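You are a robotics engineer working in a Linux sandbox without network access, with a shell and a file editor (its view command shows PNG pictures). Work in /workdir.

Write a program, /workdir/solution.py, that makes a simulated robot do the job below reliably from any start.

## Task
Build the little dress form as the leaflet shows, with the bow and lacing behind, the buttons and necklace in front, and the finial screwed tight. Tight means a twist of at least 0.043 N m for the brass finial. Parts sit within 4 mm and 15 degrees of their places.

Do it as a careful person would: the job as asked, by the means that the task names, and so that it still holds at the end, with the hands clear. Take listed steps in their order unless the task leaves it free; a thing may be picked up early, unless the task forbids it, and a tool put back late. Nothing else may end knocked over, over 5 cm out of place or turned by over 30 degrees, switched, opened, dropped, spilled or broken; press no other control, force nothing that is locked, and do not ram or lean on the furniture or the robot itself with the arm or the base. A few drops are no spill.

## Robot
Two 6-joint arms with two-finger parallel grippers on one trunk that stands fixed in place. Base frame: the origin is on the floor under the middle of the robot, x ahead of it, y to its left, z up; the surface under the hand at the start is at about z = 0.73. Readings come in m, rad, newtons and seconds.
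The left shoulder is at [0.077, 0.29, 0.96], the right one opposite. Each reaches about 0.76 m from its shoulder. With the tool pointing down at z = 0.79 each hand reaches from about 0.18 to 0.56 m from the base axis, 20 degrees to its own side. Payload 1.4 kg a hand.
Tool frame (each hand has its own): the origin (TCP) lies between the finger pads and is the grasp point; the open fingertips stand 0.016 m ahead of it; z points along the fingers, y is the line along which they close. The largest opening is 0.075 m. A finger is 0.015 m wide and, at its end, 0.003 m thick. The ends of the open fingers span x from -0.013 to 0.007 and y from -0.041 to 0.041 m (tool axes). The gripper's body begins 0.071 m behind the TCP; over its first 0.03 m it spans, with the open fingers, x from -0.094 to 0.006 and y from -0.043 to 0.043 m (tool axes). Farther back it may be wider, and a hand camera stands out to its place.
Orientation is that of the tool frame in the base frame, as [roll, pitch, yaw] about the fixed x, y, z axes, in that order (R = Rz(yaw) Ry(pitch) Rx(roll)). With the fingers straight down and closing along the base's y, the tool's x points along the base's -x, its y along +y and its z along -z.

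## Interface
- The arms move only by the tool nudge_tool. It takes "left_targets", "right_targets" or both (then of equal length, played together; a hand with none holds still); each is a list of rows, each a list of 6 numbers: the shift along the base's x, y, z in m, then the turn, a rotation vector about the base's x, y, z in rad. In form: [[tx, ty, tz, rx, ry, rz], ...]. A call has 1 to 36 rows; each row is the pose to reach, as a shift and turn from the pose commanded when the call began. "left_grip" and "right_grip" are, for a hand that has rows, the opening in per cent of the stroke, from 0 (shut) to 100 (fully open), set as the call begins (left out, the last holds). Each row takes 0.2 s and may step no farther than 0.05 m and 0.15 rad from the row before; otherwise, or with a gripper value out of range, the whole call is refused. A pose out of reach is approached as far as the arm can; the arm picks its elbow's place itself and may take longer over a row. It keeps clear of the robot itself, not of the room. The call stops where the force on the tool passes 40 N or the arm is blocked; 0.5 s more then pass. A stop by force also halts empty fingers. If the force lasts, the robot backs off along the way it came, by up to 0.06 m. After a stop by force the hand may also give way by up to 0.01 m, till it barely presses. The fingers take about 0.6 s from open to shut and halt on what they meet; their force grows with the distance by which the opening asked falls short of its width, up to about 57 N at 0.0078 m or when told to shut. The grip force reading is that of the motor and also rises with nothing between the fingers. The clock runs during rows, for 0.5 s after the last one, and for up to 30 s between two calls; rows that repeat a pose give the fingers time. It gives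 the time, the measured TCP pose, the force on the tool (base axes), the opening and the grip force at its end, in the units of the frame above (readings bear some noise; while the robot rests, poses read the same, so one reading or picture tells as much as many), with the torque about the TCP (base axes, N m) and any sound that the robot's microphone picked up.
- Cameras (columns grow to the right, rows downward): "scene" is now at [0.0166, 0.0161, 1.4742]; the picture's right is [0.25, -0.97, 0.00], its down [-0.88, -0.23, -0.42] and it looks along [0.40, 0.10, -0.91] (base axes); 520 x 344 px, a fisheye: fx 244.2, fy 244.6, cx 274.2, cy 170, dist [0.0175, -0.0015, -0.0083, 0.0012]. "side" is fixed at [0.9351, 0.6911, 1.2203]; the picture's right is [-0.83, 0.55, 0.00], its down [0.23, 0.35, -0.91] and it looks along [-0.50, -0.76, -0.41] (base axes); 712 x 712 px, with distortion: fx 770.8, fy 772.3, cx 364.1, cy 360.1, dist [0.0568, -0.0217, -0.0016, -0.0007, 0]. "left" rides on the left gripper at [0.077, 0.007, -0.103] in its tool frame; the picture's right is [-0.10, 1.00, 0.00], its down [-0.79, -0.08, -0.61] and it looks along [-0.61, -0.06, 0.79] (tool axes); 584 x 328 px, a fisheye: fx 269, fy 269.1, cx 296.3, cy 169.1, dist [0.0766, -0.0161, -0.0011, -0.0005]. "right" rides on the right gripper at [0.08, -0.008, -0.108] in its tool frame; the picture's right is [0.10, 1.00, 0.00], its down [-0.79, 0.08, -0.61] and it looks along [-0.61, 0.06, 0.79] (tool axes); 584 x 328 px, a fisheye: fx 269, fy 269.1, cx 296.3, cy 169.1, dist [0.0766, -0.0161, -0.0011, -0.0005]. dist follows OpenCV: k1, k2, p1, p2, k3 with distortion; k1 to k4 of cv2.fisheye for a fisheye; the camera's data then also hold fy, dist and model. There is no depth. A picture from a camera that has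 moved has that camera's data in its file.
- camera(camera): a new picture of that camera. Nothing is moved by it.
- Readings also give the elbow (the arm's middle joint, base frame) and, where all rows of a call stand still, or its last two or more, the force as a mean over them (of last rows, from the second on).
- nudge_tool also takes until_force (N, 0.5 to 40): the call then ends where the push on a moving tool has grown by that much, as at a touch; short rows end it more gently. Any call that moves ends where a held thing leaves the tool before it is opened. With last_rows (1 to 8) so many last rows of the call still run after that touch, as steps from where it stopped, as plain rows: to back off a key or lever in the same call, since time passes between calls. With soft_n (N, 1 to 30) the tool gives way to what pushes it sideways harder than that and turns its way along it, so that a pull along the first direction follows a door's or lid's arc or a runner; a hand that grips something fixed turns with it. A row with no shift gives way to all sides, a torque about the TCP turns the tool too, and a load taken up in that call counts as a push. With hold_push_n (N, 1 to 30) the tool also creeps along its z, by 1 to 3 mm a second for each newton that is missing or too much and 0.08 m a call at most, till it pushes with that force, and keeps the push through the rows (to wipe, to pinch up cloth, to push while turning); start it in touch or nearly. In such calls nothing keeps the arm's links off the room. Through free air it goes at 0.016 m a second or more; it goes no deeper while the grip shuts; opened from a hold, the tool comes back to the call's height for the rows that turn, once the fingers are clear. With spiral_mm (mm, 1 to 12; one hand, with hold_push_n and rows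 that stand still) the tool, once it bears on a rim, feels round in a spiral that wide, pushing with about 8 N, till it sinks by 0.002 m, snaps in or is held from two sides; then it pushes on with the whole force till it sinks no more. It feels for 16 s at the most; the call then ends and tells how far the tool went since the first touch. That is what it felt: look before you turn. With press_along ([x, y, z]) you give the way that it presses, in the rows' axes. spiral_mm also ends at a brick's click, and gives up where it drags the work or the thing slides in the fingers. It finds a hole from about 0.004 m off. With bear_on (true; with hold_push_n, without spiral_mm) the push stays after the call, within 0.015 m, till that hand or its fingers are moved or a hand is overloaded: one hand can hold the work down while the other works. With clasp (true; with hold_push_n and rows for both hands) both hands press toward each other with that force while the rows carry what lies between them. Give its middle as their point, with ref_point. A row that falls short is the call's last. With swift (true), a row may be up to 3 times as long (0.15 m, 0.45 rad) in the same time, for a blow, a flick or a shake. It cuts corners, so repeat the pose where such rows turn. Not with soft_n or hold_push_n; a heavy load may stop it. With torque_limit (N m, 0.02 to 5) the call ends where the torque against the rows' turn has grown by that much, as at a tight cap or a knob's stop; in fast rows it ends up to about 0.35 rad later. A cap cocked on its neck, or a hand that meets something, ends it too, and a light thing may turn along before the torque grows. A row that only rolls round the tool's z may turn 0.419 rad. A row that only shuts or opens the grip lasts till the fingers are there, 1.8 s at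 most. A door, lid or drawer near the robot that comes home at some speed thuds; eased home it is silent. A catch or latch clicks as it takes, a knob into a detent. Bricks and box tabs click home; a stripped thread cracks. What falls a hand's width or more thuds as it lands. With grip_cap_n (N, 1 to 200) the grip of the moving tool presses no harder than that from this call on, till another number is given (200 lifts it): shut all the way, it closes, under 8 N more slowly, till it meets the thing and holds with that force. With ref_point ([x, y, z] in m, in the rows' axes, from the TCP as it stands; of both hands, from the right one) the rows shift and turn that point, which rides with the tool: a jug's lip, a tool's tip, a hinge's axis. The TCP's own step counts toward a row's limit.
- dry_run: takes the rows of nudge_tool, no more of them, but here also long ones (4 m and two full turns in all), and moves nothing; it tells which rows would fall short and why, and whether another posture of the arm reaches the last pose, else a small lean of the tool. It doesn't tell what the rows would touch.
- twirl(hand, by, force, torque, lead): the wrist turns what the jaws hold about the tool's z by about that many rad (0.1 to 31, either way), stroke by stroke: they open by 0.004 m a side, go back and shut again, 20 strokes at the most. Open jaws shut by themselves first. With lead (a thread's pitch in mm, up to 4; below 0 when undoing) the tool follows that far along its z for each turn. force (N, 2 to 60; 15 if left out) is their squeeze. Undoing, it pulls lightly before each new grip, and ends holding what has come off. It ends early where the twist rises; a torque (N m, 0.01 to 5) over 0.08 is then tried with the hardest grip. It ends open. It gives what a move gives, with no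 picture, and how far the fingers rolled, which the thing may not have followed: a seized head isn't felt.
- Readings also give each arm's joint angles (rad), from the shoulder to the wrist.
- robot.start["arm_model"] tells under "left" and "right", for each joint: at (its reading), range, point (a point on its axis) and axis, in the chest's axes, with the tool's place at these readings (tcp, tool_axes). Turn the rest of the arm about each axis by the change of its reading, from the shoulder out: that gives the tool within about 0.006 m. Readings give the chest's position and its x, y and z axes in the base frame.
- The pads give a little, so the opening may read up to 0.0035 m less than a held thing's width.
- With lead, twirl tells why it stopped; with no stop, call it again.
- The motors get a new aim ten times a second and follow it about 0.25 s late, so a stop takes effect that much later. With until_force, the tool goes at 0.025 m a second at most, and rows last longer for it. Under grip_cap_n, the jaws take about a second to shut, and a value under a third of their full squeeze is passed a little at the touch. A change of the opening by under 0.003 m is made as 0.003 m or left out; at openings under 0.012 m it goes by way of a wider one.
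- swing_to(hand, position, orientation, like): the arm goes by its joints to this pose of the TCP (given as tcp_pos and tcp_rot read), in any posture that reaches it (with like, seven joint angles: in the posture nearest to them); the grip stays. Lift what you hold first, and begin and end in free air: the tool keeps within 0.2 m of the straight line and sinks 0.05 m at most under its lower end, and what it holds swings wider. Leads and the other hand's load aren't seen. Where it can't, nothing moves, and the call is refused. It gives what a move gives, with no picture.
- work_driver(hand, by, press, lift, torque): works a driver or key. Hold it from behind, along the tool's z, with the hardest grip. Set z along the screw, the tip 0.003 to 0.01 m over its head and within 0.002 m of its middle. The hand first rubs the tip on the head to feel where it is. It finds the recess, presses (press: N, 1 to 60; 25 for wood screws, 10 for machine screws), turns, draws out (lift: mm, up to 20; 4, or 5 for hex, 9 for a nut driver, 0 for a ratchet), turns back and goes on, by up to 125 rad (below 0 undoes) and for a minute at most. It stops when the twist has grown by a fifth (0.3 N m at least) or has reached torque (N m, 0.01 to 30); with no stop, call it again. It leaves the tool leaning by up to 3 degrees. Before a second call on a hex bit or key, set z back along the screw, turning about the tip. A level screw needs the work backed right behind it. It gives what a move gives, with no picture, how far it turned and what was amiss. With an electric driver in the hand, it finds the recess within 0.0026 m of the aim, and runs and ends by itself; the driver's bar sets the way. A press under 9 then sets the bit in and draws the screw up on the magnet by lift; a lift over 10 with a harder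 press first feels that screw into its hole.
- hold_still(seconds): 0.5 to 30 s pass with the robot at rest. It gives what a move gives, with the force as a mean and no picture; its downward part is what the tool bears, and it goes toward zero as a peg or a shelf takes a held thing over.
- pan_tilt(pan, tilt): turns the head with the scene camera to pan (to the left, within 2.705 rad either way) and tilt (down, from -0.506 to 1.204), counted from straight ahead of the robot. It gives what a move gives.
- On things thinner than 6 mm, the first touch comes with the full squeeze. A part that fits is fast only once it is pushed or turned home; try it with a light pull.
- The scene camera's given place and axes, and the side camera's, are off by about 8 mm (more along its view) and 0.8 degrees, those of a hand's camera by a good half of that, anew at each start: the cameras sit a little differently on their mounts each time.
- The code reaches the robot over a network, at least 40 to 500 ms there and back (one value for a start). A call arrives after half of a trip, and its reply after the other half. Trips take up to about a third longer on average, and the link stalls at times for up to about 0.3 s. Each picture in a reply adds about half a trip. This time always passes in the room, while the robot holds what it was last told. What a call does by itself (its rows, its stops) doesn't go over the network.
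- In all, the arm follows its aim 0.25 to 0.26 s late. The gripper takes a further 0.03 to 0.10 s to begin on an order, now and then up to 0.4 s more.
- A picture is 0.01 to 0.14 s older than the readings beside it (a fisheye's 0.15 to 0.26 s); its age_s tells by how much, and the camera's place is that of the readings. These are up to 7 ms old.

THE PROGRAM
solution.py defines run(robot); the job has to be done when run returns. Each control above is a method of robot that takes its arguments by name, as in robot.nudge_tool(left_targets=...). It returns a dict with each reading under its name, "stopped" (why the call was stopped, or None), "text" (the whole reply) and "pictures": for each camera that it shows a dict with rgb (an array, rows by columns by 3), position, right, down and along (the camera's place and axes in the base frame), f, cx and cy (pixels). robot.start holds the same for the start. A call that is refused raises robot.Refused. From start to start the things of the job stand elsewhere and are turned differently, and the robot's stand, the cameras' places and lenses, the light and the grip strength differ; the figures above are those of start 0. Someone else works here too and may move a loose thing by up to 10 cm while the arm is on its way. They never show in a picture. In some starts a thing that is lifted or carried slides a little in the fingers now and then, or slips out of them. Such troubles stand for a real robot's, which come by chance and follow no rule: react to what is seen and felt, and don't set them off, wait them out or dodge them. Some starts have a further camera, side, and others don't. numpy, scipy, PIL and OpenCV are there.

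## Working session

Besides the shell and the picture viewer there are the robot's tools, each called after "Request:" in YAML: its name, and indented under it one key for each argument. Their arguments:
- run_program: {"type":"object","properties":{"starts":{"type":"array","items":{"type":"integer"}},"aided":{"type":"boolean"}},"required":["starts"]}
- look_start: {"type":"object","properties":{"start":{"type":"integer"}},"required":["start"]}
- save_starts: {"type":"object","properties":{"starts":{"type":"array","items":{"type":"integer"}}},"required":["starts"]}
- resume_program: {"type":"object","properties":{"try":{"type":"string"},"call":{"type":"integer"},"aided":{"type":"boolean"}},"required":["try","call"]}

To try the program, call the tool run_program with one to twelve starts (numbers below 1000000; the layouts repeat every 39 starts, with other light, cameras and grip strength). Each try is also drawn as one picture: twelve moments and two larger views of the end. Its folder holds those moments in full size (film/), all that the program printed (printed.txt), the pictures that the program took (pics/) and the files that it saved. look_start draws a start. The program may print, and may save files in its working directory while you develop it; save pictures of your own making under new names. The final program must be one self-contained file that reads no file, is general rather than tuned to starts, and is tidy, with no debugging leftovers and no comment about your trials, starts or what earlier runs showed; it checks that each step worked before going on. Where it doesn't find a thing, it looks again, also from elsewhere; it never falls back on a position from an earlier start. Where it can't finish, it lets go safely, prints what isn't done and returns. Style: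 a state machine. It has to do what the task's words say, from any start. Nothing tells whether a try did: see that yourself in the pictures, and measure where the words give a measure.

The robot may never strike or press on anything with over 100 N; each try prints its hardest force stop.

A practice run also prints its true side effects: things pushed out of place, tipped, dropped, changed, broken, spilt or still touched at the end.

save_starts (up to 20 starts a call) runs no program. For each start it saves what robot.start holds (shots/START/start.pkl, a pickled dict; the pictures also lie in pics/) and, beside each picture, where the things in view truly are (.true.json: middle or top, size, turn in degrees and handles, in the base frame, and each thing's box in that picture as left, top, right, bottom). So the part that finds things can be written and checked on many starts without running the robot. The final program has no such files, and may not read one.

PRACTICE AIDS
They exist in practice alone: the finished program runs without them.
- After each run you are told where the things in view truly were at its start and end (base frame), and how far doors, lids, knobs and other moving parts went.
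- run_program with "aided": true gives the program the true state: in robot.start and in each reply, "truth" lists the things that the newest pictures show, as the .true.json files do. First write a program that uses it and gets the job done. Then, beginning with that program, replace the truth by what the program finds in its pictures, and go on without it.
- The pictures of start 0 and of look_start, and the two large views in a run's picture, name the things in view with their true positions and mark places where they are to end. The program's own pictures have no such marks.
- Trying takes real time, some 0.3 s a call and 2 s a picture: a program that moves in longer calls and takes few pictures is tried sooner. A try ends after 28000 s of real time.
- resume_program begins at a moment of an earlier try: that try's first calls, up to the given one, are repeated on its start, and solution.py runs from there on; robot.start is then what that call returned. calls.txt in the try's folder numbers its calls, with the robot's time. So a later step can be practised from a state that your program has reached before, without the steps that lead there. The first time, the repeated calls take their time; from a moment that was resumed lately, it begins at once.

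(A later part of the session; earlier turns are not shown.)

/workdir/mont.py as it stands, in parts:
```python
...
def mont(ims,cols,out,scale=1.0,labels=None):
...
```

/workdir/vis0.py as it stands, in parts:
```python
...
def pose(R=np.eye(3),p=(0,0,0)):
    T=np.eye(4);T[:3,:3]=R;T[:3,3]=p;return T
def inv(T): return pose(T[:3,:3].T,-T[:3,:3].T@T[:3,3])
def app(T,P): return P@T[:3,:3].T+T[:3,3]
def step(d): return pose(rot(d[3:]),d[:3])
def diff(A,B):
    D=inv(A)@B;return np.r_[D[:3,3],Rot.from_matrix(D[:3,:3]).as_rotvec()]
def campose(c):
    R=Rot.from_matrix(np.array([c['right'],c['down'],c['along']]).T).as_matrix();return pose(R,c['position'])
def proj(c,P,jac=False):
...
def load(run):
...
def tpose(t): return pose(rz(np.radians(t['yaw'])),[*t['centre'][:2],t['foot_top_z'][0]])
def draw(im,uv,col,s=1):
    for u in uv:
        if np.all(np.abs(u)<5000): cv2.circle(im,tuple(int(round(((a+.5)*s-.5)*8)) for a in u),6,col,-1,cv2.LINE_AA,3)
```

View /workdir/pics/a.png

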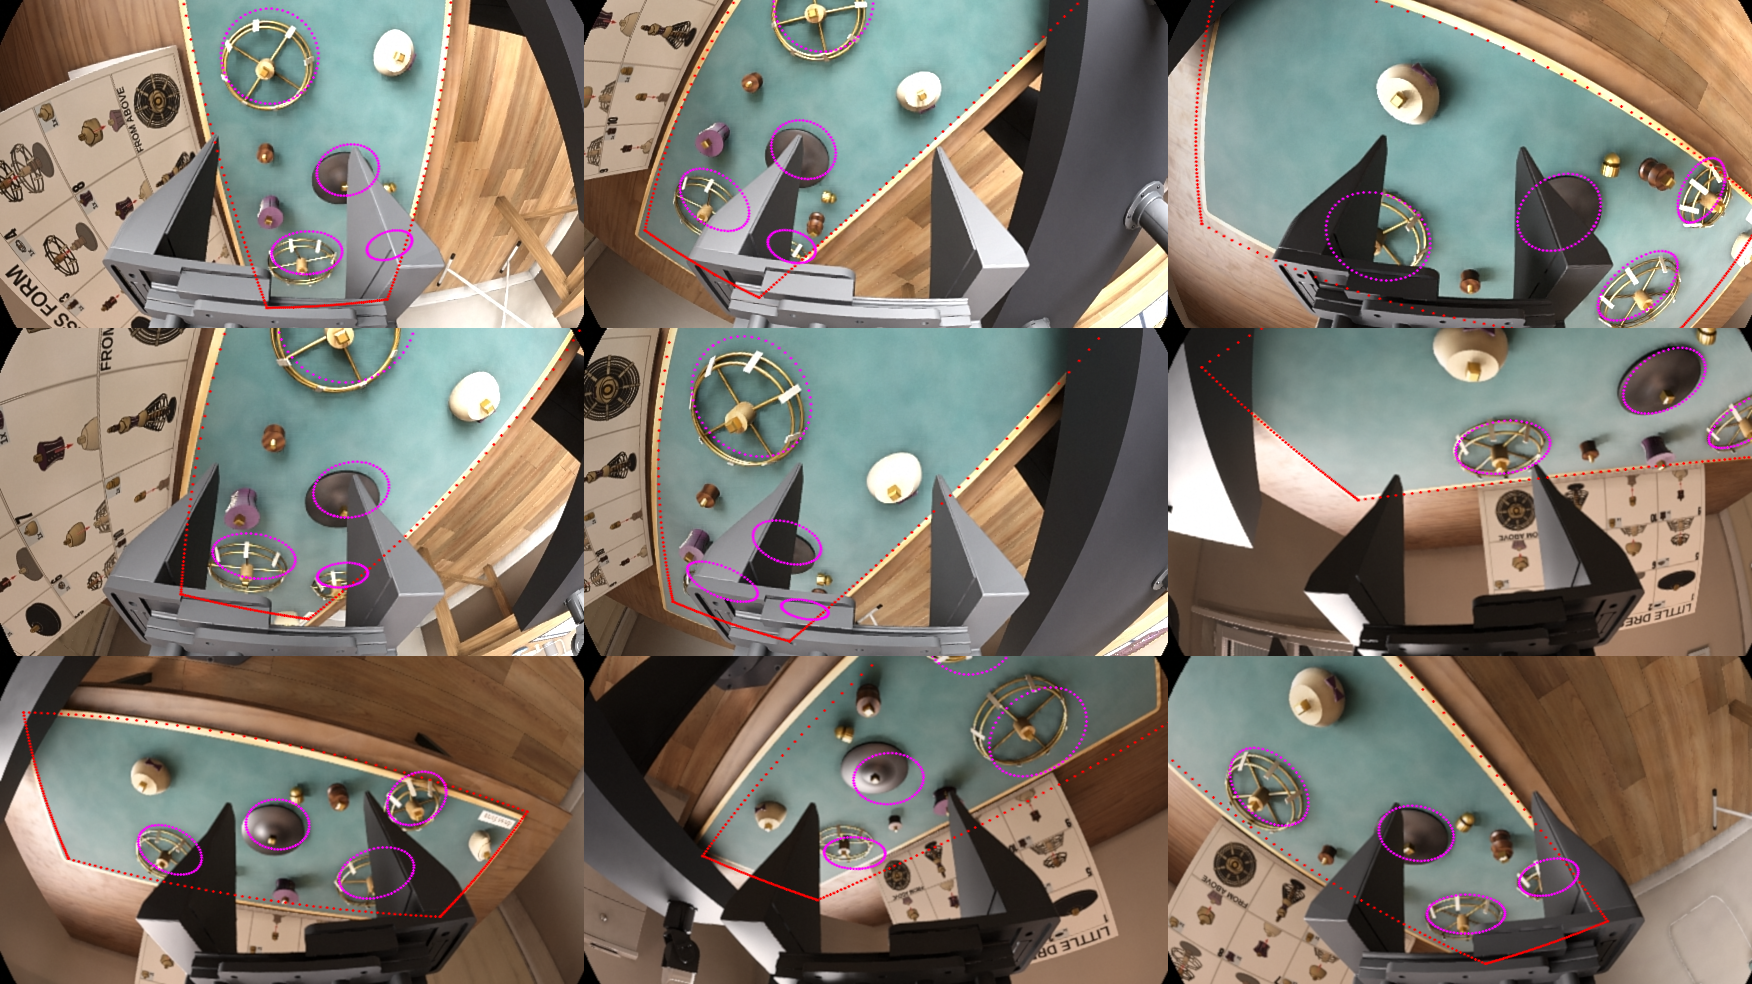

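```bash
cd /workdir; cat > fit0.py <<'EOF'
from vis0 import *
from scipy.ndimage import gaussian_filter1d as g1
def prep(v):
    im=v['c']['rgb'].astype(np.float32);v['im']=im
    m=np.zeros(im.shape[:2],np.uint8)
    pl=np.array([[212,122],[232,130],[228,250],[300,275],[352,275],[355,140],[380,135],[500,270],[500,328],[70,328],[75,270],[120,205]])
    if v['h']=='left': pl=np.array([[584,0]])+pl*[-1,1]+[8,0]
    cv2.fillPoly(m,[pl.astype(np.int32)],1);m=cv2.dilate(m,np.ones((15,15),np.uint8))
    yy,xx=np.mgrid[:328,:584];m[np.hypot(xx-296,yy-169)>300]=1
    v['mask']=m
def profiles(im,uv,n,L,ds=0.5):
    d=np.arange(-L,L+1e-6,ds);t=np.c_[-n[:,1],n[:,0]];out=0
    for a in (-1,0,1):
        g=(uv[:,None]+d[None,:,None]*n[:,None]+a*t[:,None]).astype(np.float32)
        out=out+cv2.remap(im,g[...,0],g[...,1],cv2.INTER_CUBIC,borderMode=cv2.BORDER_REPLICATE)
    return d,out/3
def peaks(d,s,K=3):
    m=np.zeros_like(s);ok=(s[:,1:-1]>s[:,:-2])&(s[:,1:-1]>=s[:,2:]);m[:,1:-1]=np.where(ok,s[:,1:-1],0).clip(0)
    i=np.argsort(-m,1)[:,:K].clip(1,len(d)-2);r=np.arange(len(s))[:,None]
    a,b,c=s[r,i-1],s[r,i],s[r,i+1];o=((a-c)/(2*np.minimum(a-2*b+c,-1e-9))).clip(-.5,.5)
    return d[i]+o*(d[1]-d[0]),m[r,i]
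def measure(v,uv,n,kind,L,wpx=None):
    d,p=profiles(v['im'],uv,n,L+3)
    lg=np.log(p.clip(0)+12);warm=lg[...,0]-.5*(lg[...,1]+lg[...,2])
    if kind=='board':
        lin=(p.clip(0)/255)**2.2
        s=g1(warm,2,axis=1,order=1)*10
        if L<5:
            s2=g1(lin[...,0]**.75,1.5,axis=1,order=1);s=s2/(g1(lin[...,0]**.75,6,axis=1)+.01)*4*(g1(s,3,axis=1)>0.1)
        o,w=peaks(d,s);return o,(w/0.5).clip(0,1)**2
    if kind=='wire':
        y=(p[...,0]-p[...,2]*.9)/(g1(p.mean(-1),8,axis=1)+15)
        sg=max(1.6,np.median(wpx)*.8)
        s=-g1(y,sg,axis=1,order=2)*sg*sg
        o,w=peaks(d,s);return o,(w/0.08).clip(0,1)**2
    lin=(p.clip(0)/255)**1.6
    g=np.linalg.norm(g1(lin,1.5,axis=1,order=1),axis=-1)/(g1(lin.mean(-1),6,axis=1)+.02)
    o,w=peaks(d,g);return o,(w/0.1).clip(0,1)**2
def circle(r,z,N):
    a=np.arange(N)*2*np.pi/N;return np.c_[r*np.cos(a),r*np.sin(a),z+0*a],np.c_[-np.sin(a),np.cos(a),0*a]
def seg(a,b,N):
    a=np.array(a,float);b=np.array(b,float);t=(np.arange(N)+.5)/N;return a+t[:,None]*(b-a),np.tile((b-a)/np.linalg.norm(b-a),(N,1))
S0=dict(bx=.422,by=.157,fr=.047,fz0=0.0005,fz1=.004,
 Lr0=.067,Lr1=.061,Mr0=.056,Mr1=.050,Sr0=.044,Sr1=.036,Lz0=.0015,Mz0=.0015,Sz0=.0015,Lz1=.013,Mz1=.013,Sz1=.013,Lzs=.0015,Mzs=.0015,Szs=.0015,Lze=.0015,Mze=.0015,Sze=.0015)
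def model(name,S):
    if 'board' in name:
        x,y=S['bx'],S['by'];c=[(-x,-y,.009),(x,-y,.009),(x,y,.009),(-x,y,.009)]
        l=[seg(c[i],c[(i+1)%4],90 if i%2==0 else 34) for i in range(4)];kind='board'
    elif 'foot' in name:
        l=[circle(S['fr'],S['fz0'],80),circle(S['fr'],S['fz1'],80)];kind='edge'
    else:
        k=name[0].upper();l=[circle(S[k+'r0'],S[k+'z0'],96),circle(S[k+'r1'],S[k+'z1'],96)];kind='wire'
        for i in range(4):
            a=i*np.pi/2;u=np.array([np.cos(a),np.sin(a),0]);l.append(seg(u*.016+[0,0,S[k+'zs']],u*(S0[k+'r1']-.006)+[0,0,S[k+'ze']],10))
    return np.vstack([a for a,b in l]),np.vstack([b for a,b in l]),kind
def observe(v,T,name,S,L):
    P,tg,kind=model(name,S);M=inv(v['T'])@T;Pc=app(M,P);uv,J=proj(v['c'],Pc,True)
    t=np.einsum('nij,nj->ni',J,tg@M[:3,:3].T);n=np.c_[t[:,1],-t[:,0]]/np.linalg.norm(t,axis=1)[:,None]
    out=np.c_[tg[:,1],-tg[:,0],0*tg[:,0]];n*=np.sign(np.einsum('ni,nij,nj->n',n,J,out@M[:3,:3].T))[:,None]
    ok=(uv[:,0]>4)&(uv[:,0]<579)&(uv[:,1]>4)&(uv[:,1]<323)
    ok[ok]=v['mask'][uv[ok,1].astype(int),uv[ok,0].astype(int)]==0
    eye=inv(M)[:3,3]
    if 'foot' in name:
        f=((eye-P)*out).sum(1)>0;ok&=np.where(np.arange(160)<80,f,~f)
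    if 'hoop' in name:
        gap=np.linalg.norm(uv[:96,None]-uv[None,96:192],axis=-1);ok[:96]&=gap.min(1)>5;ok[96:192]&=gap.min(0)>5
    i=np.nonzero(ok)[0]
    if len(i)<5: return None
    o,w=measure(v,uv[i],n[i],kind,L,.0024*269/np.linalg.norm(Pc[i],axis=1))
    return dict(name=name,i=i,n=n[i],d=(uv[i]*n[i]).sum(1)[:,None]+o,w=w)
def resid(v,T,ob,S,sig):
    P=model(ob['name'],S)[0][ob['i']];M=inv(v['T'])@T;Pc=app(M,P);uv,J=proj(v['c'],Pc,True)
    g=np.einsum('ni,nij->nj',ob['n'],J);e=ob['d']-(uv*ob['n']).sum(1)[:,None]
    k=ob['w']*np.exp(-.5*(e/sig)**2);s=k.sum(1);r=(k*e).sum(1)/(s+1e-12);w=s/(s+.15)
    go=g@M[:3,:3]
    return r,w,-np.c_[g,np.cross(Pc,g)],np.c_[go,np.cross(P,go)],go
NAMES=['teal project board','cast foot','large skirt hoop','middle skirt hoop','small skirt hoop']
def fitview(v,W,S,sched,T0):
    for L,sigs,names in sched:
        obs=[o for o in (observe(v,W[n],n,S,L) for n in names) if o]
        for sig in sigs:
            H=np.diag([1/.01**2]*3+[1/.05**2]*3);b=H@diff(v['T'],T0)
            for ob in obs:
                r,w,J,_,_=resid(v,W[ob['name']],ob,S,sig);w=w/sig**2;H+=J.T@(J*w[:,None]);b+=J.T@(w*r)
            v['T']=v['T']@step(np.linalg.solve(H,b))
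    v['obs']=obs;v['H']=H
def show(v,W,S,s=1):
    im=cv2.resize(v['c']['rgb'][:,:,::-1],None,fx=s,fy=s,interpolation=cv2.INTER_CUBIC)
    for ob in v['obs']:
        r,w,*_=resid(v,W[ob['name']],ob,S,1);uv=proj(v['c'],app(inv(v['T'])@W[ob['name']],model(ob['name'],S)[0][ob['i']]))
        draw(im,uv[w>.5],(0,0,255),s);draw(im,uv[w<=.5],(255,0,0),s)
    return im
if __name__=='__main__':
    import sys
    from mont import mont
    V,T,L=load(sys.argv[1]);W={n:tpose(T[n]) for n in NAMES};S=dict(S0)
    for v in V:
        prep(v);v['T']=campose(v['c']);T0=v['T'].copy()
        fitview(v,W,S,[(30,[12,12,8,8,5,5],NAMES[:1]),(15,[6,6,4,4,3],NAMES[:2]),(8,[3,3,2,2,1.5],NAMES[:2]),(4,[1.5,1,1],NAMES)],T0)
    pickle.dump((V,W),open('/tmp/f.pkl','wb'))
    mont([show(V[i],W,S,1.5) for i in (1,20,30,40,57,66)],2,'pics/a.png')
EOF
time python3 fit0.py 005_start2
```

```text
real	0m6.608s
user	0m4.878s
sys	0m1.291s
```

View /workdir/pics/a.png

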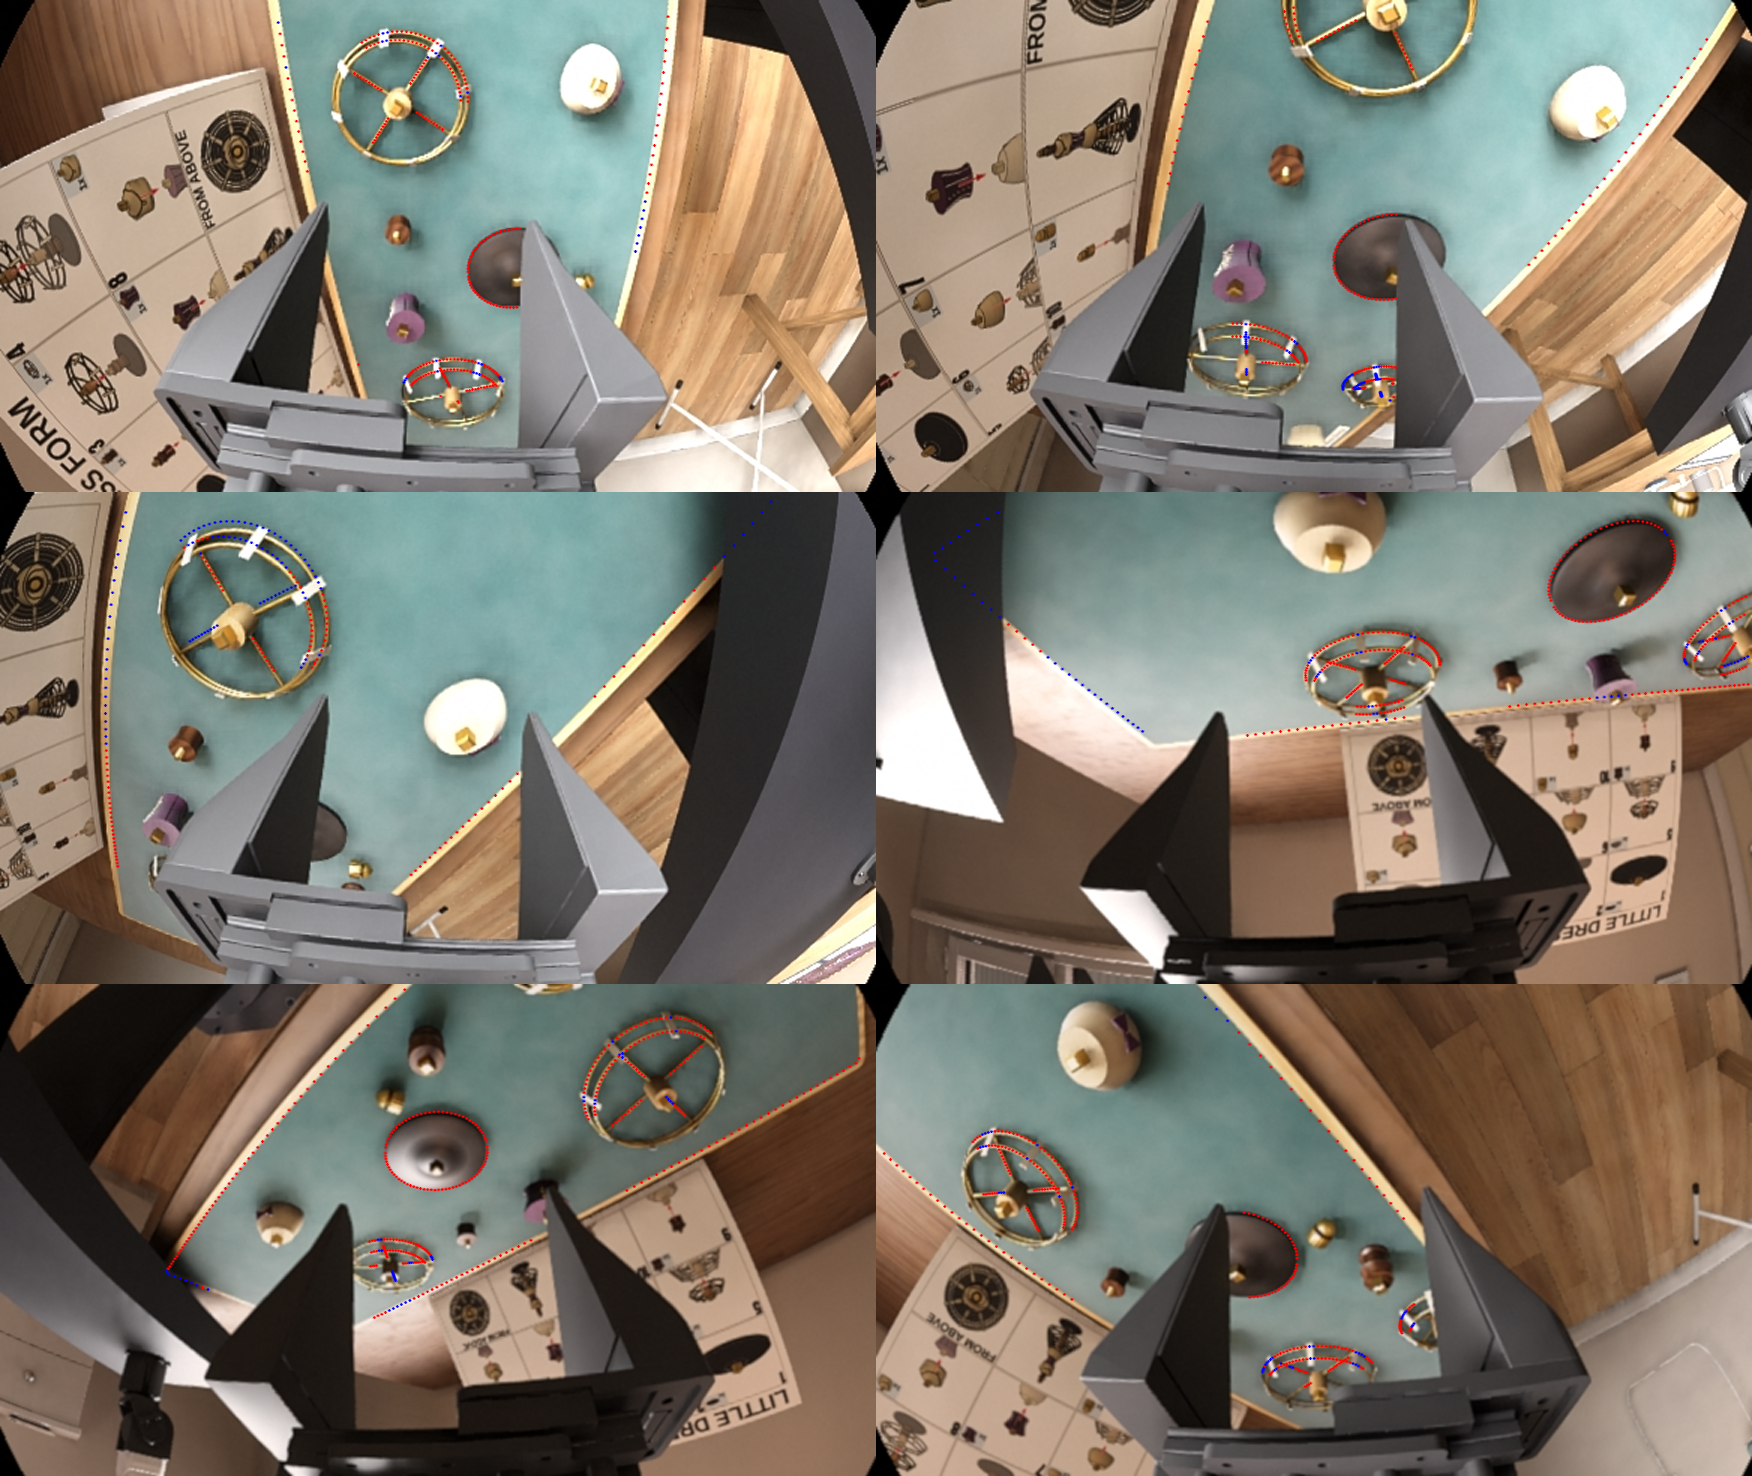

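```bash
cd /workdir; cat > ba0.py <<'EOF'
from fit0 import *
import sys
np.set_printoptions(precision=2,suppress=True,linewidth=170)
Q0=np.array([0,0,np.pi/2,np.pi/2,np.pi/2,0])
def geom(sd):
    ax=np.array([[0,0,-sd],[0,1,0],[0,1,0],[0,1,0],[sd,0,0],[0,0,sd]],float)
    pt=np.array([[.06,0,.92],[.08,0,.96],[.08,0,1.224],[.325,0,1.284],[.325,0,1.21],[.325,0,1.21]])+[0,.3*sd,0]
    return ax,pt,pose(np.diag([-1.,1,-1]),[.281,.3*sd,1.0437])
COM=np.array([[.07,0,.95],[.08,0,1.092],[.2,0,1.278],[.325,0,1.25],[.325,0,1.19],[.325,0,1.13]]);MASS=np.array([.1,1.47,.98,.47,.4,.7])
def fk(sd,q):
    ax,pt,T0=geom(sd);T=np.eye(4);A=[];P=[];C=[]
    for i in range(6):
        A.append(T[:3,:3]@ax[i]);P.append(app(T,pt[i]));R=rot(ax[i]*(q[i]-Q0[i]));T=T@pose(R,pt[i]-R@pt[i]);C.append(app(T,COM[i]+[0,.3*sd,0]))
    A,P,C=map(np.array,(A,P,C))
    tau=np.array([A[i]@np.cross(C[i:]-P[i],MASS[i:,None]*[0,0,-9.81]).sum(0) for i in range(6)])
    return T@T0,A,P,tau
def mount(sd):
    al=np.array([-.6095,-.0595*sd,.7905]);ri=np.array([-.0975*sd,.9953,0]);R=Rot.from_matrix(np.array([ri,np.cross(al,ri),al]).T).as_matrix()
    return pose(R,[.0798,.0078*sd,-.108])
def ba(V,W,S,keys,iters,sig,intr=False):
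    nv=len(V);names=[n for n in W if 'board' not in n];o1=6*nv;o2=o1+3*len(names);o3=o2+len(keys);N=o3+4
    for it in range(iters):
        H=np.zeros((N,N));b=np.zeros(N);tot=0;sq=0
        dS={}
        for n in W:
            P0=model(n,S)[0];dS[n]=np.stack([(model(n,{**S,k:S[k]+1e-4})[0]-P0)/1e-4 for k in keys],-1)
        for j,v in enumerate(V):
            s=slice(6*j,6*j+6);H0=np.diag([1/.006**2]*3+[1/.03**2]*3);H[s,s]+=H0;b[s]+=H0@diff(v['T'],v['prior'])
            for ob in v['obs']:
                n=ob['name'];r,w,Jv,Jp,go=resid(v,W[n],ob,S,sig);tot+=w.sum();sq+=(w*r*r).sum();w=w/.5**2
                uv=proj(v['c'],app(inv(v['T'])@W[n],model(n,S)[0][ob['i']]))-[v['c']['cx'],v['c']['cy']];rad=(uv*ob['n']).sum(1)
                J=np.c_[Jv,np.einsum('ni,nik->nk',go,dS[n][ob['i']]),rad,rad*(uv**2).sum(1)/269**2,ob['n']];ix=np.r_[6*j:6*j+6,o2:N]
                if n in names: J=np.c_[J,Jp[:,[0,1,5]]];ix=np.r_[ix,o1+3*names.index(n)+np.arange(3)]
                H[np.ix_(ix,ix)]+=J.T@(J*w[:,None]);b[ix]+=J.T@(w*r)
        H[np.arange(o1,o3),np.arange(o1,o3)]+=1/.005**2
        for k,key in enumerate(keys):
            if key in('fr',): H[o2+k,o2+k]+=1/.0003**2;b[o2+k]+=(S0[key]-S[key])/.0003**2
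        H[np.arange(o3,N),np.arange(o3,N)]+=1 if intr else 1e14
        d=np.linalg.solve(H,b)
        for j,v in enumerate(V):
            v['T']=v['T']@step(d[6*j:6*j+6]);v['H']=H[6*j:6*j+6,6*j:6*j+6]
        for k,n in enumerate(names): e=d[o1+3*k:o1+3*k+3];W[n]=W[n]@step([e[0],e[1],0,0,0,e[2]])
        for k,key in enumerate(keys): S[key]+=d[o2+k]
        if intr:
            for v in V:
                c=v['c'];c['f']*=1+d[o3];c['fy']*=1+d[o3];c['dist']=c['dist']+[d[o3+1],0,0,0];c['cx']+=d[o3+2];c['cy']+=d[o3+3]
    print('inl',int(tot),'rms',np.sqrt(sq/tot).round(3))
def kinfit(V,sd,use,quiet=False):
    sc=dict(off=.03,comp=.01,gs=.01,dirn=.01,mt=.005,mr=.02,bt=.003,br=.005,lt=.002,lr=.005)
    sizes=dict(off=6,comp=6,gs=6,dirn=6,mt=3,mr=3,bt=3,br=3,lt=18,lr=18)
    def unpack(x):
        o={};i=0
        for k in sizes:
            if k in use: o[k]=x[i:i+sizes[k]]*sc[k];i+=sizes[k]
            else: o[k]=np.zeros(sizes[k])
        return o
    taus=[fk(sd,v['q'])[3] for v in V]
    def pred(o,v,tau):
        q=v['q']+o['off']+o['comp']*tau+o['gs']*np.tanh(tau/.05)+o['dirn']*np.tanh((v['q']-v['qp'])/.01)
        return step(np.r_[o['bt'],o['br']])@fk(sd,q)[0]@pose(p=o['mt'])@mount(sd)@pose(rot(o['mr']))
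    Wt=[np.linalg.cholesky(np.linalg.inv(np.linalg.inv(v['H'])*9+np.diag([.0007**2]*3+[.003**2]*3))).T for v in V]
    def res(x):
        o=unpack(x);return np.r_[np.concatenate([w@diff(v['T'],pred(o,v,t)) for v,t,w in zip(V,taus,Wt)]),x]
    from scipy.optimize import least_squares
    r=least_squares(res,np.zeros(sum(sizes[k] for k in use)),loss='soft_l1',max_nfev=15);o=unpack(r.x)
    E=[]
    for v,t in zip(V,taus):
        v['prior']=pred(o,v,t);Tt=v['T']@inv(mount(sd));Tp=v['prior']@inv(mount(sd));E.append(np.r_[(Tt[:3,3]-Tp[:3,3])*1000,np.degrees(Rot.from_matrix(Tt[:3,:3]@Tp[:3,:3].T).as_rotvec())])
    E=np.array(E)
    if not quiet:
        print(sd,use,'cost',round(r.cost,1),'med abs',np.median(abs(E),0))
        for k in use: print('    ',k,o[k]*(1000 if k[-1]=='t' else 57.3))
    return E,o
if __name__=='__main__':
    V,T,L=load(sys.argv[1]);W={n:tpose(T[n]) for n in NAMES};S=dict(S0)
    for v in V:
        prep(v);v['T']=campose(v['c']);T0=v['T'].copy();v['prior']=T0
        fitview(v,W,S,[(30,[12,12,8,8,5,5],NAMES[:1]),(15,[6,6,4,4,3],NAMES[:2]),(8,[3,3,2,2,1.5],NAMES[:2]),(4,[1.5,1,1],NAMES)],T0)
    for k in range(3):
        ba(V,W,S,list(S),4,1.2 if k==0 else .8,k==2)
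        for h,sd in(('left',1),('right',-1)): kinfit([v for v in V if v['h']==h],sd,['off','comp','mt','mr'],True)
        for v in V:
            v['T']=v['prior'].copy();fitview(v,W,S,[(10,[4,4,3,2],NAMES),(4,[1.5,1,1],NAMES)],v['prior'])
    ba(V,W,S,list(S),6,.7,True)
    print({k:round(float(x)*1000,2) for k,x in S.items()});c=V[0]['c'];print(c['f'],c['cx'],c['cy'],c['dist']*100)
    for n in W: print(n,diff(tpose(T[n]),W[n])*1000)
    pickle.dump((V,W,S),open(f'/tmp/{sys.argv[1]}.pkl','wb'))
    for h,sd in(('left',1),('right',-1)):
        for use in (['off','mt','mr'],['off','comp','mt','mr'],['off','comp','gs','dirn','mt','mr','bt','br']): kinfit([v for v in V if v['h']==h],sd,use)
EOF
export OMP_NUM_THREADS=1; (python3 ba0.py 005_start2 > /tmp/o2 2>&1 &  python3 ba0.py 005_start1 > /tmp/o1 2>&1; wait); cat /tmp/o2 /tmp/o1
```

```text
inl 16314 rms 0.473
inl 17424 rms 0.283
inl 17408 rms 0.28
inl 17275 rms 0.265
{'bx': 419.98, 'by': 155.52, 'fr': 46.87, 'fz0': 1.49, 'fz1': 6.14, 'Lr0': 65.31, 'Lr1': 60.27, 'Mr0': 54.17, 'Mr1': 48.64, 'Sr0': 42.01, 'Sr1': 34.95, 'Lz0': 3.64, 'Mz0': 3.72, 'Sz0': 3.48, 'Lz1': 14.23, 'Mz1': 14.28, 'Sz1': 14.01, 'Lzs': 3.53, 'Mzs': 3.64, 'Szs': 3.38, 'Lze': 3.63, 'Mze': 3.81, 'Sze': 3.2}
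269.117345528274 296.0021222028234 168.66246708423492 [ 7.61 -1.61 -0.11 -0.05]
teal project board [0. 0. 0. 0. 0. 0.]
cast foot [ 0.95  0.13  0.    0.    0.   -1.05]
large skirt hoop [ 0.17 -2.41  0.    0.    0.    2.16]
middle skirt hoop [ 0.07 -1.03  0.    0.    0.    4.03]
small skirt hoop [ 0.63 -2.35  0.    0.    0.   -1.97]
1 ['off', 'mt', 'mr'] cost 149.4 med abs [0.86 0.82 1.32 0.16 0.12 0.3 ]
     off [-0.47  0.91 -0.62  1.22 -0.22  0.43]
     mt [ 3.35 -0.81 -4.77]
     mr [-0.06  0.1  -0.02]
1 ['off', 'comp', 'mt', 'mr'] cost 140.5 med abs [0.9  0.73 1.05 0.14 0.11 0.28]
     off [-0.46  1.47 -2.04  1.4  -0.22  0.43]
     comp [ 0.   -0.05  0.23  0.33  0.8   0.  ]
     mt [ 3.43 -0.8  -3.76]
     mr [-0.26  0.12  0.  ]
1 ['off', 'comp', 'gs', 'dirn', 'mt', 'mr', 'bt', 'br'] cost 85.9 med abs [0.46 0.5  0.46 0.08 0.08 0.13]
     off [-0.89  0.12 -0.45  1.16 -0.63  0.28]
     comp [-0.    0.03  0.13  0.23  0.57  0.  ]
     gs [ 0.    0.01 -0.05  0.03 -0.06  0.  ]
     dirn [ 0.01 -0.06 -0.05 -0.06 -0.1  -0.24]
     mt [ 4.34 -0.35 -2.74]
     mr [-0.16 -0.02 -0.09]
     bt [10.8  -0.23 -2.27]
     br [ 0.21 -0.59 -0.13]
-1 ['off', 'mt', 'mr'] cost 203.1 med abs [1.19 1.84 1.45 0.11 0.33 0.19]
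     off [-0.21  1.89 -1.91  2.49  1.21 -0.69]
     mt [ 2.91  4.21 -4.16]
     mr [-0.15  0.47 -0.57]
-1 ['off', 'comp', 'mt', 'mr'] cost 161.8 med abs [0.7  1.55 1.04 0.19 0.14 0.18]
     off [-0.25  2.47 -3.1   2.81  1.14 -0.7 ]
     comp [ 0.   -0.06  0.13  0.87 -0.12  0.  ]
     mt [ 3.82  4.29 -2.23]
     mr [-0.27  0.42 -0.64]
-1 ['off', 'comp', 'gs', 'dirn', 'mt', 'mr', 'bt', 'br'] cost 56.4 med abs [0.45 0.55 0.33 0.09 0.12 0.1 ]
     off [ 0.5   0.15 -0.23  2.3   0.77 -0.11]
     comp [-0.    0.01  0.08  0.34  0.09 -0.  ]
     gs [-0.    0.02 -0.02  0.19  0.14  0.  ]
     dirn [ 0.02 -0.04 -0.05  0.02 -0.06 -0.15]
     mt [ 4.31  5.38 -1.74]
     mr [-0.31  0.23 -0.47]
     bt [18.71 -5.83 -2.72]
     br [-0.21 -0.45  0.14]
inl 20050 rms 0.312
inl 19693 rms 0.238
inl 19693 rms 0.237
inl 19610 rms 0.227
{'bx': 416.58, 'by': 154.48, 'fr': 46.55, 'fz0': 1.23, 'fz1': 6.26, 'Lr0': 64.87, 'Lr1': 59.88, 'Mr0': 53.79, 'Mr1': 48.38, 'Sr0': 41.68, 'Sr1': 34.65, 'Lz0': 3.62, 'Mz0': 3.64, 'Sz0': 3.42, 'Lz1': 14.08, 'Mz1': 14.16, 'Sz1': 13.78, 'Lzs': 3.44, 'Mzs': 3.65, 'Szs': 3.41, 'Lze': 3.58, 'Mze': 3.8, 'Sze': 3.27}
269.3059979432846 295.67608251673727 169.30422723216125 [ 7.59 -1.61 -0.11 -0.05]
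teal project board [0. 0. 0. 0. 0. 0.]
cast foot [0.17 0.04 0.   0.   0.   7.14]
large skirt hoop [ 2.   -1.33  0.    0.    0.    1.35]
middle skirt hoop [ 1.67 -1.74  0.    0.    0.   -3.09]
small skirt hoop [ 1.87 -0.2   0.    0.    0.   -0.1 ]
1 ['off', 'mt', 'mr'] cost 80.7 med abs [0.57 1.1  0.58 0.13 0.15 0.1 ]
     off [ 0.37  0.21 -0.2   0.2   1.23  2.31]
     mt [-3.87 -1.32 -3.2 ]
     mr [-0.14  0.31 -0.41]
1 ['off', 'comp', 'mt', 'mr'] cost 63.0 med abs [0.5  0.81 0.47 0.1  0.12 0.1 ]
     off [ 0.37 -0.11 -1.19  0.26  1.23  2.31]
     comp [-0.    0.02  0.19  0.53  0.27 -0.  ]
     mt [-3.85 -1.29 -2.25]
     mr [-0.21  0.34 -0.4 ]
1 ['off', 'comp', 'gs', 'dirn', 'mt', 'mr', 'bt', 'br'] cost 41.7 med abs [0.5  0.51 0.3  0.05 0.08 0.09]
     off [ 0.19 -0.19 -0.74  0.74  1.04  2.31]
     comp [-0.    0.04  0.09  0.34  0.2   0.  ]
     gs [-0.   -0.02 -0.08  0.07  0.06 -0.  ]
     dirn [ 0.   -0.    0.04 -0.01 -0.07 -0.09]
     mt [-4.37 -1.18 -4.02]
     mr [-0.14  0.32 -0.43]
     bt [ 9.74 -1.03 -5.57]
     br [-0.05 -0.6  -0.18]
-1 ['off', 'mt', 'mr'] cost 404.3 med abs [3.09 3.58 3.06 0.22 0.29 0.21]
     off [ 1.54 -2.91  4.76 -7.17  1.79  2.91]
     mt [6.44 3.45 1.  ]
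     mr [-0.46 -0.59 -0.02]
-1 ['off', 'comp', 'mt', 'mr'] cost 353.1 med abs [2.42 3.46 1.41 0.27 0.33 0.18]
     off [ 1.57 -5.09  7.39 -6.69  1.81  3.  ]
     comp [-0.    0.22 -0.56  0.42  1.36 -0.  ]
     mt [6.54 3.31 2.72]
     mr [-0.67 -0.52  0.03]
-1 ['off', 'comp', 'gs', 'dirn', 'mt', 'mr', 'bt', 'br'] cost 77.2 med abs [0.72 0.72 0.42 0.08 0.09 0.08]
     off [ 0.45 -1.02  0.07 -5.16  1.61  1.7 ]
     comp [ 0.    0.07  0.1   0.16  0.31 -0.  ]
     gs [-0.   -0.1   0.01  0.    0.04  0.  ]
     dirn [ 0.07 -0.07 -0.06 -0.04 -0.06 -0.06]
     mt [2.93 0.39 2.25]
     mr [-0.53 -0.51  0.25]
     bt [-11.95   2.57  -4.6 ]
     br [-0.05 -0.43 -0.12]
```

```bash
cd /workdir; cat > ba1.py <<'EOF'
from ba0 import *
run=sys.argv[1]
V,W,S=pickle.load(open(f'/tmp/{run}.pkl','rb'))
V0,T,L=load(run)
S.update(bx=.420,by=.155,Lr0=.0652,Mr0=.054,Sr0=.042)
for v,v0 in zip(V,V0): v['c']=v0['c']
keys=[k for k in S if k not in('bx','by')]
use=['off','comp','gs','dirn','mt','mr','bt']
for k in range(3):
    ba(V,W,S,keys,4,1.2 if k==0 else .8)
    for h,sd in(('left',1),('right',-1)): kinfit([v for v in V if v['h']==h],sd,use,True)
    for v in V:
        v['T']=v['prior'].copy();fitview(v,W,S,[(6,[2,2,1.5],NAMES),(4,[1.5,1,1],NAMES)],v['prior'])
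ba(V,W,S,keys,4,.7)
print({k:round(float(x)*1000,2) for k,x in S.items()})
for n in W: print(n,diff(tpose(T[n]),W[n])*1000)
for h,sd in(('left',1),('right',-1)):
    VV=[v for v in V if v['h']==h]
    for use in (['off','comp','mt','mr','bt'],['off','comp','gs','dirn','mt','mr','bt'],['off','comp','gs','dirn','mt','mr','bt','br','lt','lr']): E,o=kinfit(VV,sd,use)
    E,o=kinfit(VV,sd,['off','comp','gs','dirn','mt','mr','bt'],True);pickle.dump(o,open(f'/tmp/cal_{run}_{h}.pkl','wb'))
pickle.dump((V,W,S),open(f'/tmp/{run}b.pkl','wb'))
EOF
export OMP_NUM_THREADS=1; (python3 ba1.py 005_start2 > /tmp/o2 2>&1 &  python3 ba1.py 005_start1 > /tmp/o1 2>&1; wait); cat /tmp/o2 /tmp/o1 | grep -v inl | grep -v -E "^     (lt|lr|mr)"
```

```text
{'bx': 420.0, 'by': 155.0, 'fr': 46.82, 'fz0': 1.52, 'fz1': 6.14, 'Lr0': 65.24, 'Lr1': 60.19, 'Mr0': 54.03, 'Mr1': 48.49, 'Sr0': 42.02, 'Sr1': 34.94, 'Lz0': 3.51, 'Mz0': 3.62, 'Sz0': 3.54, 'Lz1': 14.09, 'Mz1': 14.17, 'Sz1': 14.06, 'Lzs': 3.38, 'Mzs': 3.54, 'Szs': 3.44, 'Lze': 3.49, 'Mze': 3.73, 'Sze': 3.23}
teal project board [0. 0. 0. 0. 0. 0.]
cast foot [ 1.28  0.45  0.    0.    0.   -8.9 ]
large skirt hoop [ 0.71 -2.17  0.    0.    0.    0.87]
middle skirt hoop [-0.03 -0.96  0.    0.    0.    3.71]
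small skirt hoop [ 1.22 -2.19  0.    0.    0.   -2.14]
1 ['off', 'comp', 'mt', 'mr', 'bt'] cost 126.6 med abs [0.56 0.59 1.21 0.12 0.16 0.28]
     off [-0.69  0.3  -0.84  1.29 -0.16  0.29]
     comp [-0.   -0.    0.19  0.26  0.95  0.  ]
     mt [ 4.03 -0.46 -2.94]
     bt [ 2.08 -4.57  0.46]
1 ['off', 'comp', 'gs', 'dirn', 'mt', 'mr', 'bt'] cost 103.5 med abs [0.39 0.48 1.21 0.1  0.1  0.17]
     off [-0.69 -0.08 -0.14  1.2  -0.16  0.27]
     comp [-0.    0.03  0.06  0.16  0.52 -0.  ]
     gs [-0.   -0.01 -0.02  0.02 -0.08 -0.  ]
     dirn [-0.01 -0.1  -0.06 -0.08 -0.1  -0.27]
     mt [ 4.   -0.38 -3.77]
     bt [ 1.94 -4.57 -0.65]
1 ['off', 'comp', 'gs', 'dirn', 'mt', 'mr', 'bt', 'br', 'lt', 'lr'] cost 83.4 med abs [0.51 0.54 0.41 0.1  0.09 0.16]
     off [-0.86 -0.   -0.47  1.13 -0.6   0.32]
     comp [-0.    0.03  0.14  0.19  0.28 -0.  ]
     gs [-0.   -0.   -0.05  0.03 -0.07  0.  ]
     dirn [-0.   -0.06 -0.06 -0.07 -0.11 -0.27]
     mt [ 4.1  -0.29 -3.44]
     bt [ 8.9   0.94 -2.61]
     br [ 0.33 -0.45 -0.11]
-1 ['off', 'comp', 'mt', 'mr', 'bt'] cost 83.0 med abs [0.59 0.77 0.31 0.13 0.14 0.19]
     off [ 0.54 -0.41 -0.57  2.64  1.   -0.19]
     comp [-0.    0.04  0.11  0.65  0.52  0.  ]
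     mt [ 4.1   5.43 -1.88]
     bt [11.83 -1.76 -2.74]
-1 ['off', 'comp', 'gs', 'dirn', 'mt', 'mr', 'bt'] cost 69.2 med abs [0.59 0.82 0.34 0.14 0.1  0.15]
     off [ 0.58 -0.25 -0.38  2.41  0.98 -0.19]
     comp [-0.    0.03  0.11  0.34 -0.25 -0.  ]
     gs [ 0.   -0.03 -0.04  0.17  0.16 -0.  ]
     dirn [ 0.01 -0.03 -0.04 -0.01 -0.05 -0.14]
     mt [ 4.16  5.43 -1.81]
     bt [12.08 -1.99 -1.77]
-1 ['off', 'comp', 'gs', 'dirn', 'mt', 'mr', 'bt', 'br', 'lt', 'lr'] cost 62.4 med abs [0.54 0.67 0.34 0.1  0.11 0.1 ]
     off [ 0.48  0.24 -0.46  2.26  0.74 -0.13]
     comp [ 0.    0.01  0.14  0.28  0.06 -0.  ]
     gs [-0.    0.03 -0.05  0.19  0.14 -0.  ]
     dirn [ 0.01 -0.05 -0.06  0.02 -0.06 -0.15]
     mt [ 3.96  5.49 -1.81]
     bt [18.39 -5.02 -2.48]
     br [-0.13 -0.42  0.14]
{'bx': 420.0, 'by': 155.0, 'fr': 46.87, 'fz0': 0.95, 'fz1': 6.01, 'Lr0': 65.32, 'Lr1': 60.27, 'Mr0': 54.11, 'Mr1': 48.66, 'Sr0': 41.97, 'Sr1': 34.89, 'Lz0': 3.25, 'Mz0': 3.2, 'Sz0': 3.25, 'Lz1': 13.78, 'Mz1': 13.79, 'Sz1': 13.68, 'Lzs': 3.02, 'Mzs': 3.17, 'Szs': 3.25, 'Lze': 3.17, 'Mze': 3.36, 'Sze': 3.1}
teal project board [0. 0. 0. 0. 0. 0.]
cast foot [-0.12  0.33  0.    0.    0.    7.54]
large skirt hoop [ 0.57 -0.07  0.    0.    0.    0.87]
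middle skirt hoop [ 0.39 -0.63  0.    0.    0.   -1.89]
small skirt hoop [0.62 0.42 0.   0.   0.   0.04]
1 ['off', 'comp', 'mt', 'mr', 'bt'] cost 39.9 med abs [0.43 0.41 0.38 0.06 0.09 0.07]
     off [ 0.33 -0.2  -0.61  0.41  1.2   2.27]
     comp [ 0.    0.03  0.07  0.39  0.04 -0.  ]
     mt [-3.53 -0.73 -5.01]
     bt [ 0.64  0.65 -1.82]
1 ['off', 'comp', 'gs', 'dirn', 'mt', 'mr', 'bt'] cost 32.7 med abs [0.42 0.35 0.44 0.07 0.09 0.07]
     off [ 0.33 -0.4  -0.4   0.45  1.19  2.28]
     comp [ 0.    0.05  0.03  0.26 -0.05 -0.  ]
     gs [-0.   -0.04 -0.04  0.09 -0.    0.  ]
     dirn [ 0.03 -0.    0.04 -0.01 -0.06 -0.07]
     mt [-3.48 -0.79 -4.92]
     bt [ 0.95  0.62 -2.18]
1 ['off', 'comp', 'gs', 'dirn', 'mt', 'mr', 'bt', 'br', 'lt', 'lr'] cost 29.0 med abs [0.44 0.34 0.4  0.05 0.09 0.08]
     off [ 0.21 -0.01 -0.38  0.42  1.08  2.3 ]
     comp [-0.    0.04  0.02  0.23  0.07 -0.  ]
     gs [ 0.   -0.   -0.04  0.1   0.03  0.  ]
     dirn [ 0.03 -0.01  0.05 -0.01 -0.06 -0.07]
     mt [-3.53 -0.79 -4.76]
     bt [ 5.46  0.8  -2.22]
     br [-0.02 -0.32 -0.14]
-1 ['off', 'comp', 'mt', 'mr', 'bt'] cost 81.9 med abs [0.47 0.54 0.44 0.08 0.09 0.14]
     off [ 0.3  -0.49 -1.12 -4.8   1.74  1.61]
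     comp [-0.    0.04  0.15  0.18  0.43 -0.  ]
     mt [3.89 0.6  2.21]
     bt [-21.58   2.26  -1.52]
-1 ['off', 'comp', 'gs', 'dirn', 'mt', 'mr', 'bt'] cost 70.8 med abs [0.53 0.45 0.48 0.07 0.09 0.09]
     off [ 0.28 -0.77 -0.84 -4.9   1.76  1.57]
     comp [-0.    0.06  0.18  0.11  0.13  0.  ]
     gs [-0.   -0.08 -0.08 -0.    0.03 -0.  ]
     dirn [ 0.11 -0.05 -0.03 -0.03 -0.05 -0.03]
     mt [3.78 0.39 2.17]
     bt [-20.79   2.97  -1.73]
-1 ['off', 'comp', 'gs', 'dirn', 'mt', 'mr', 'bt', 'br', 'lt', 'lr'] cost 67.3 med abs [0.47 0.45 0.43 0.06 0.08 0.08]
     off [ 0.44 -0.59 -0.55 -4.87  1.64  1.63]
     comp [ 0.    0.05  0.1   0.15  0.29 -0.  ]
     gs [ 0.   -0.06 -0.06  0.    0.   -0.  ]
     dirn [ 0.1  -0.05 -0.01 -0.01 -0.06 -0.04]
     mt [3.76 0.43 2.23]
     bt [-16.72   1.2   -2.62]
     br [-0.08 -0.21 -0.13]
```

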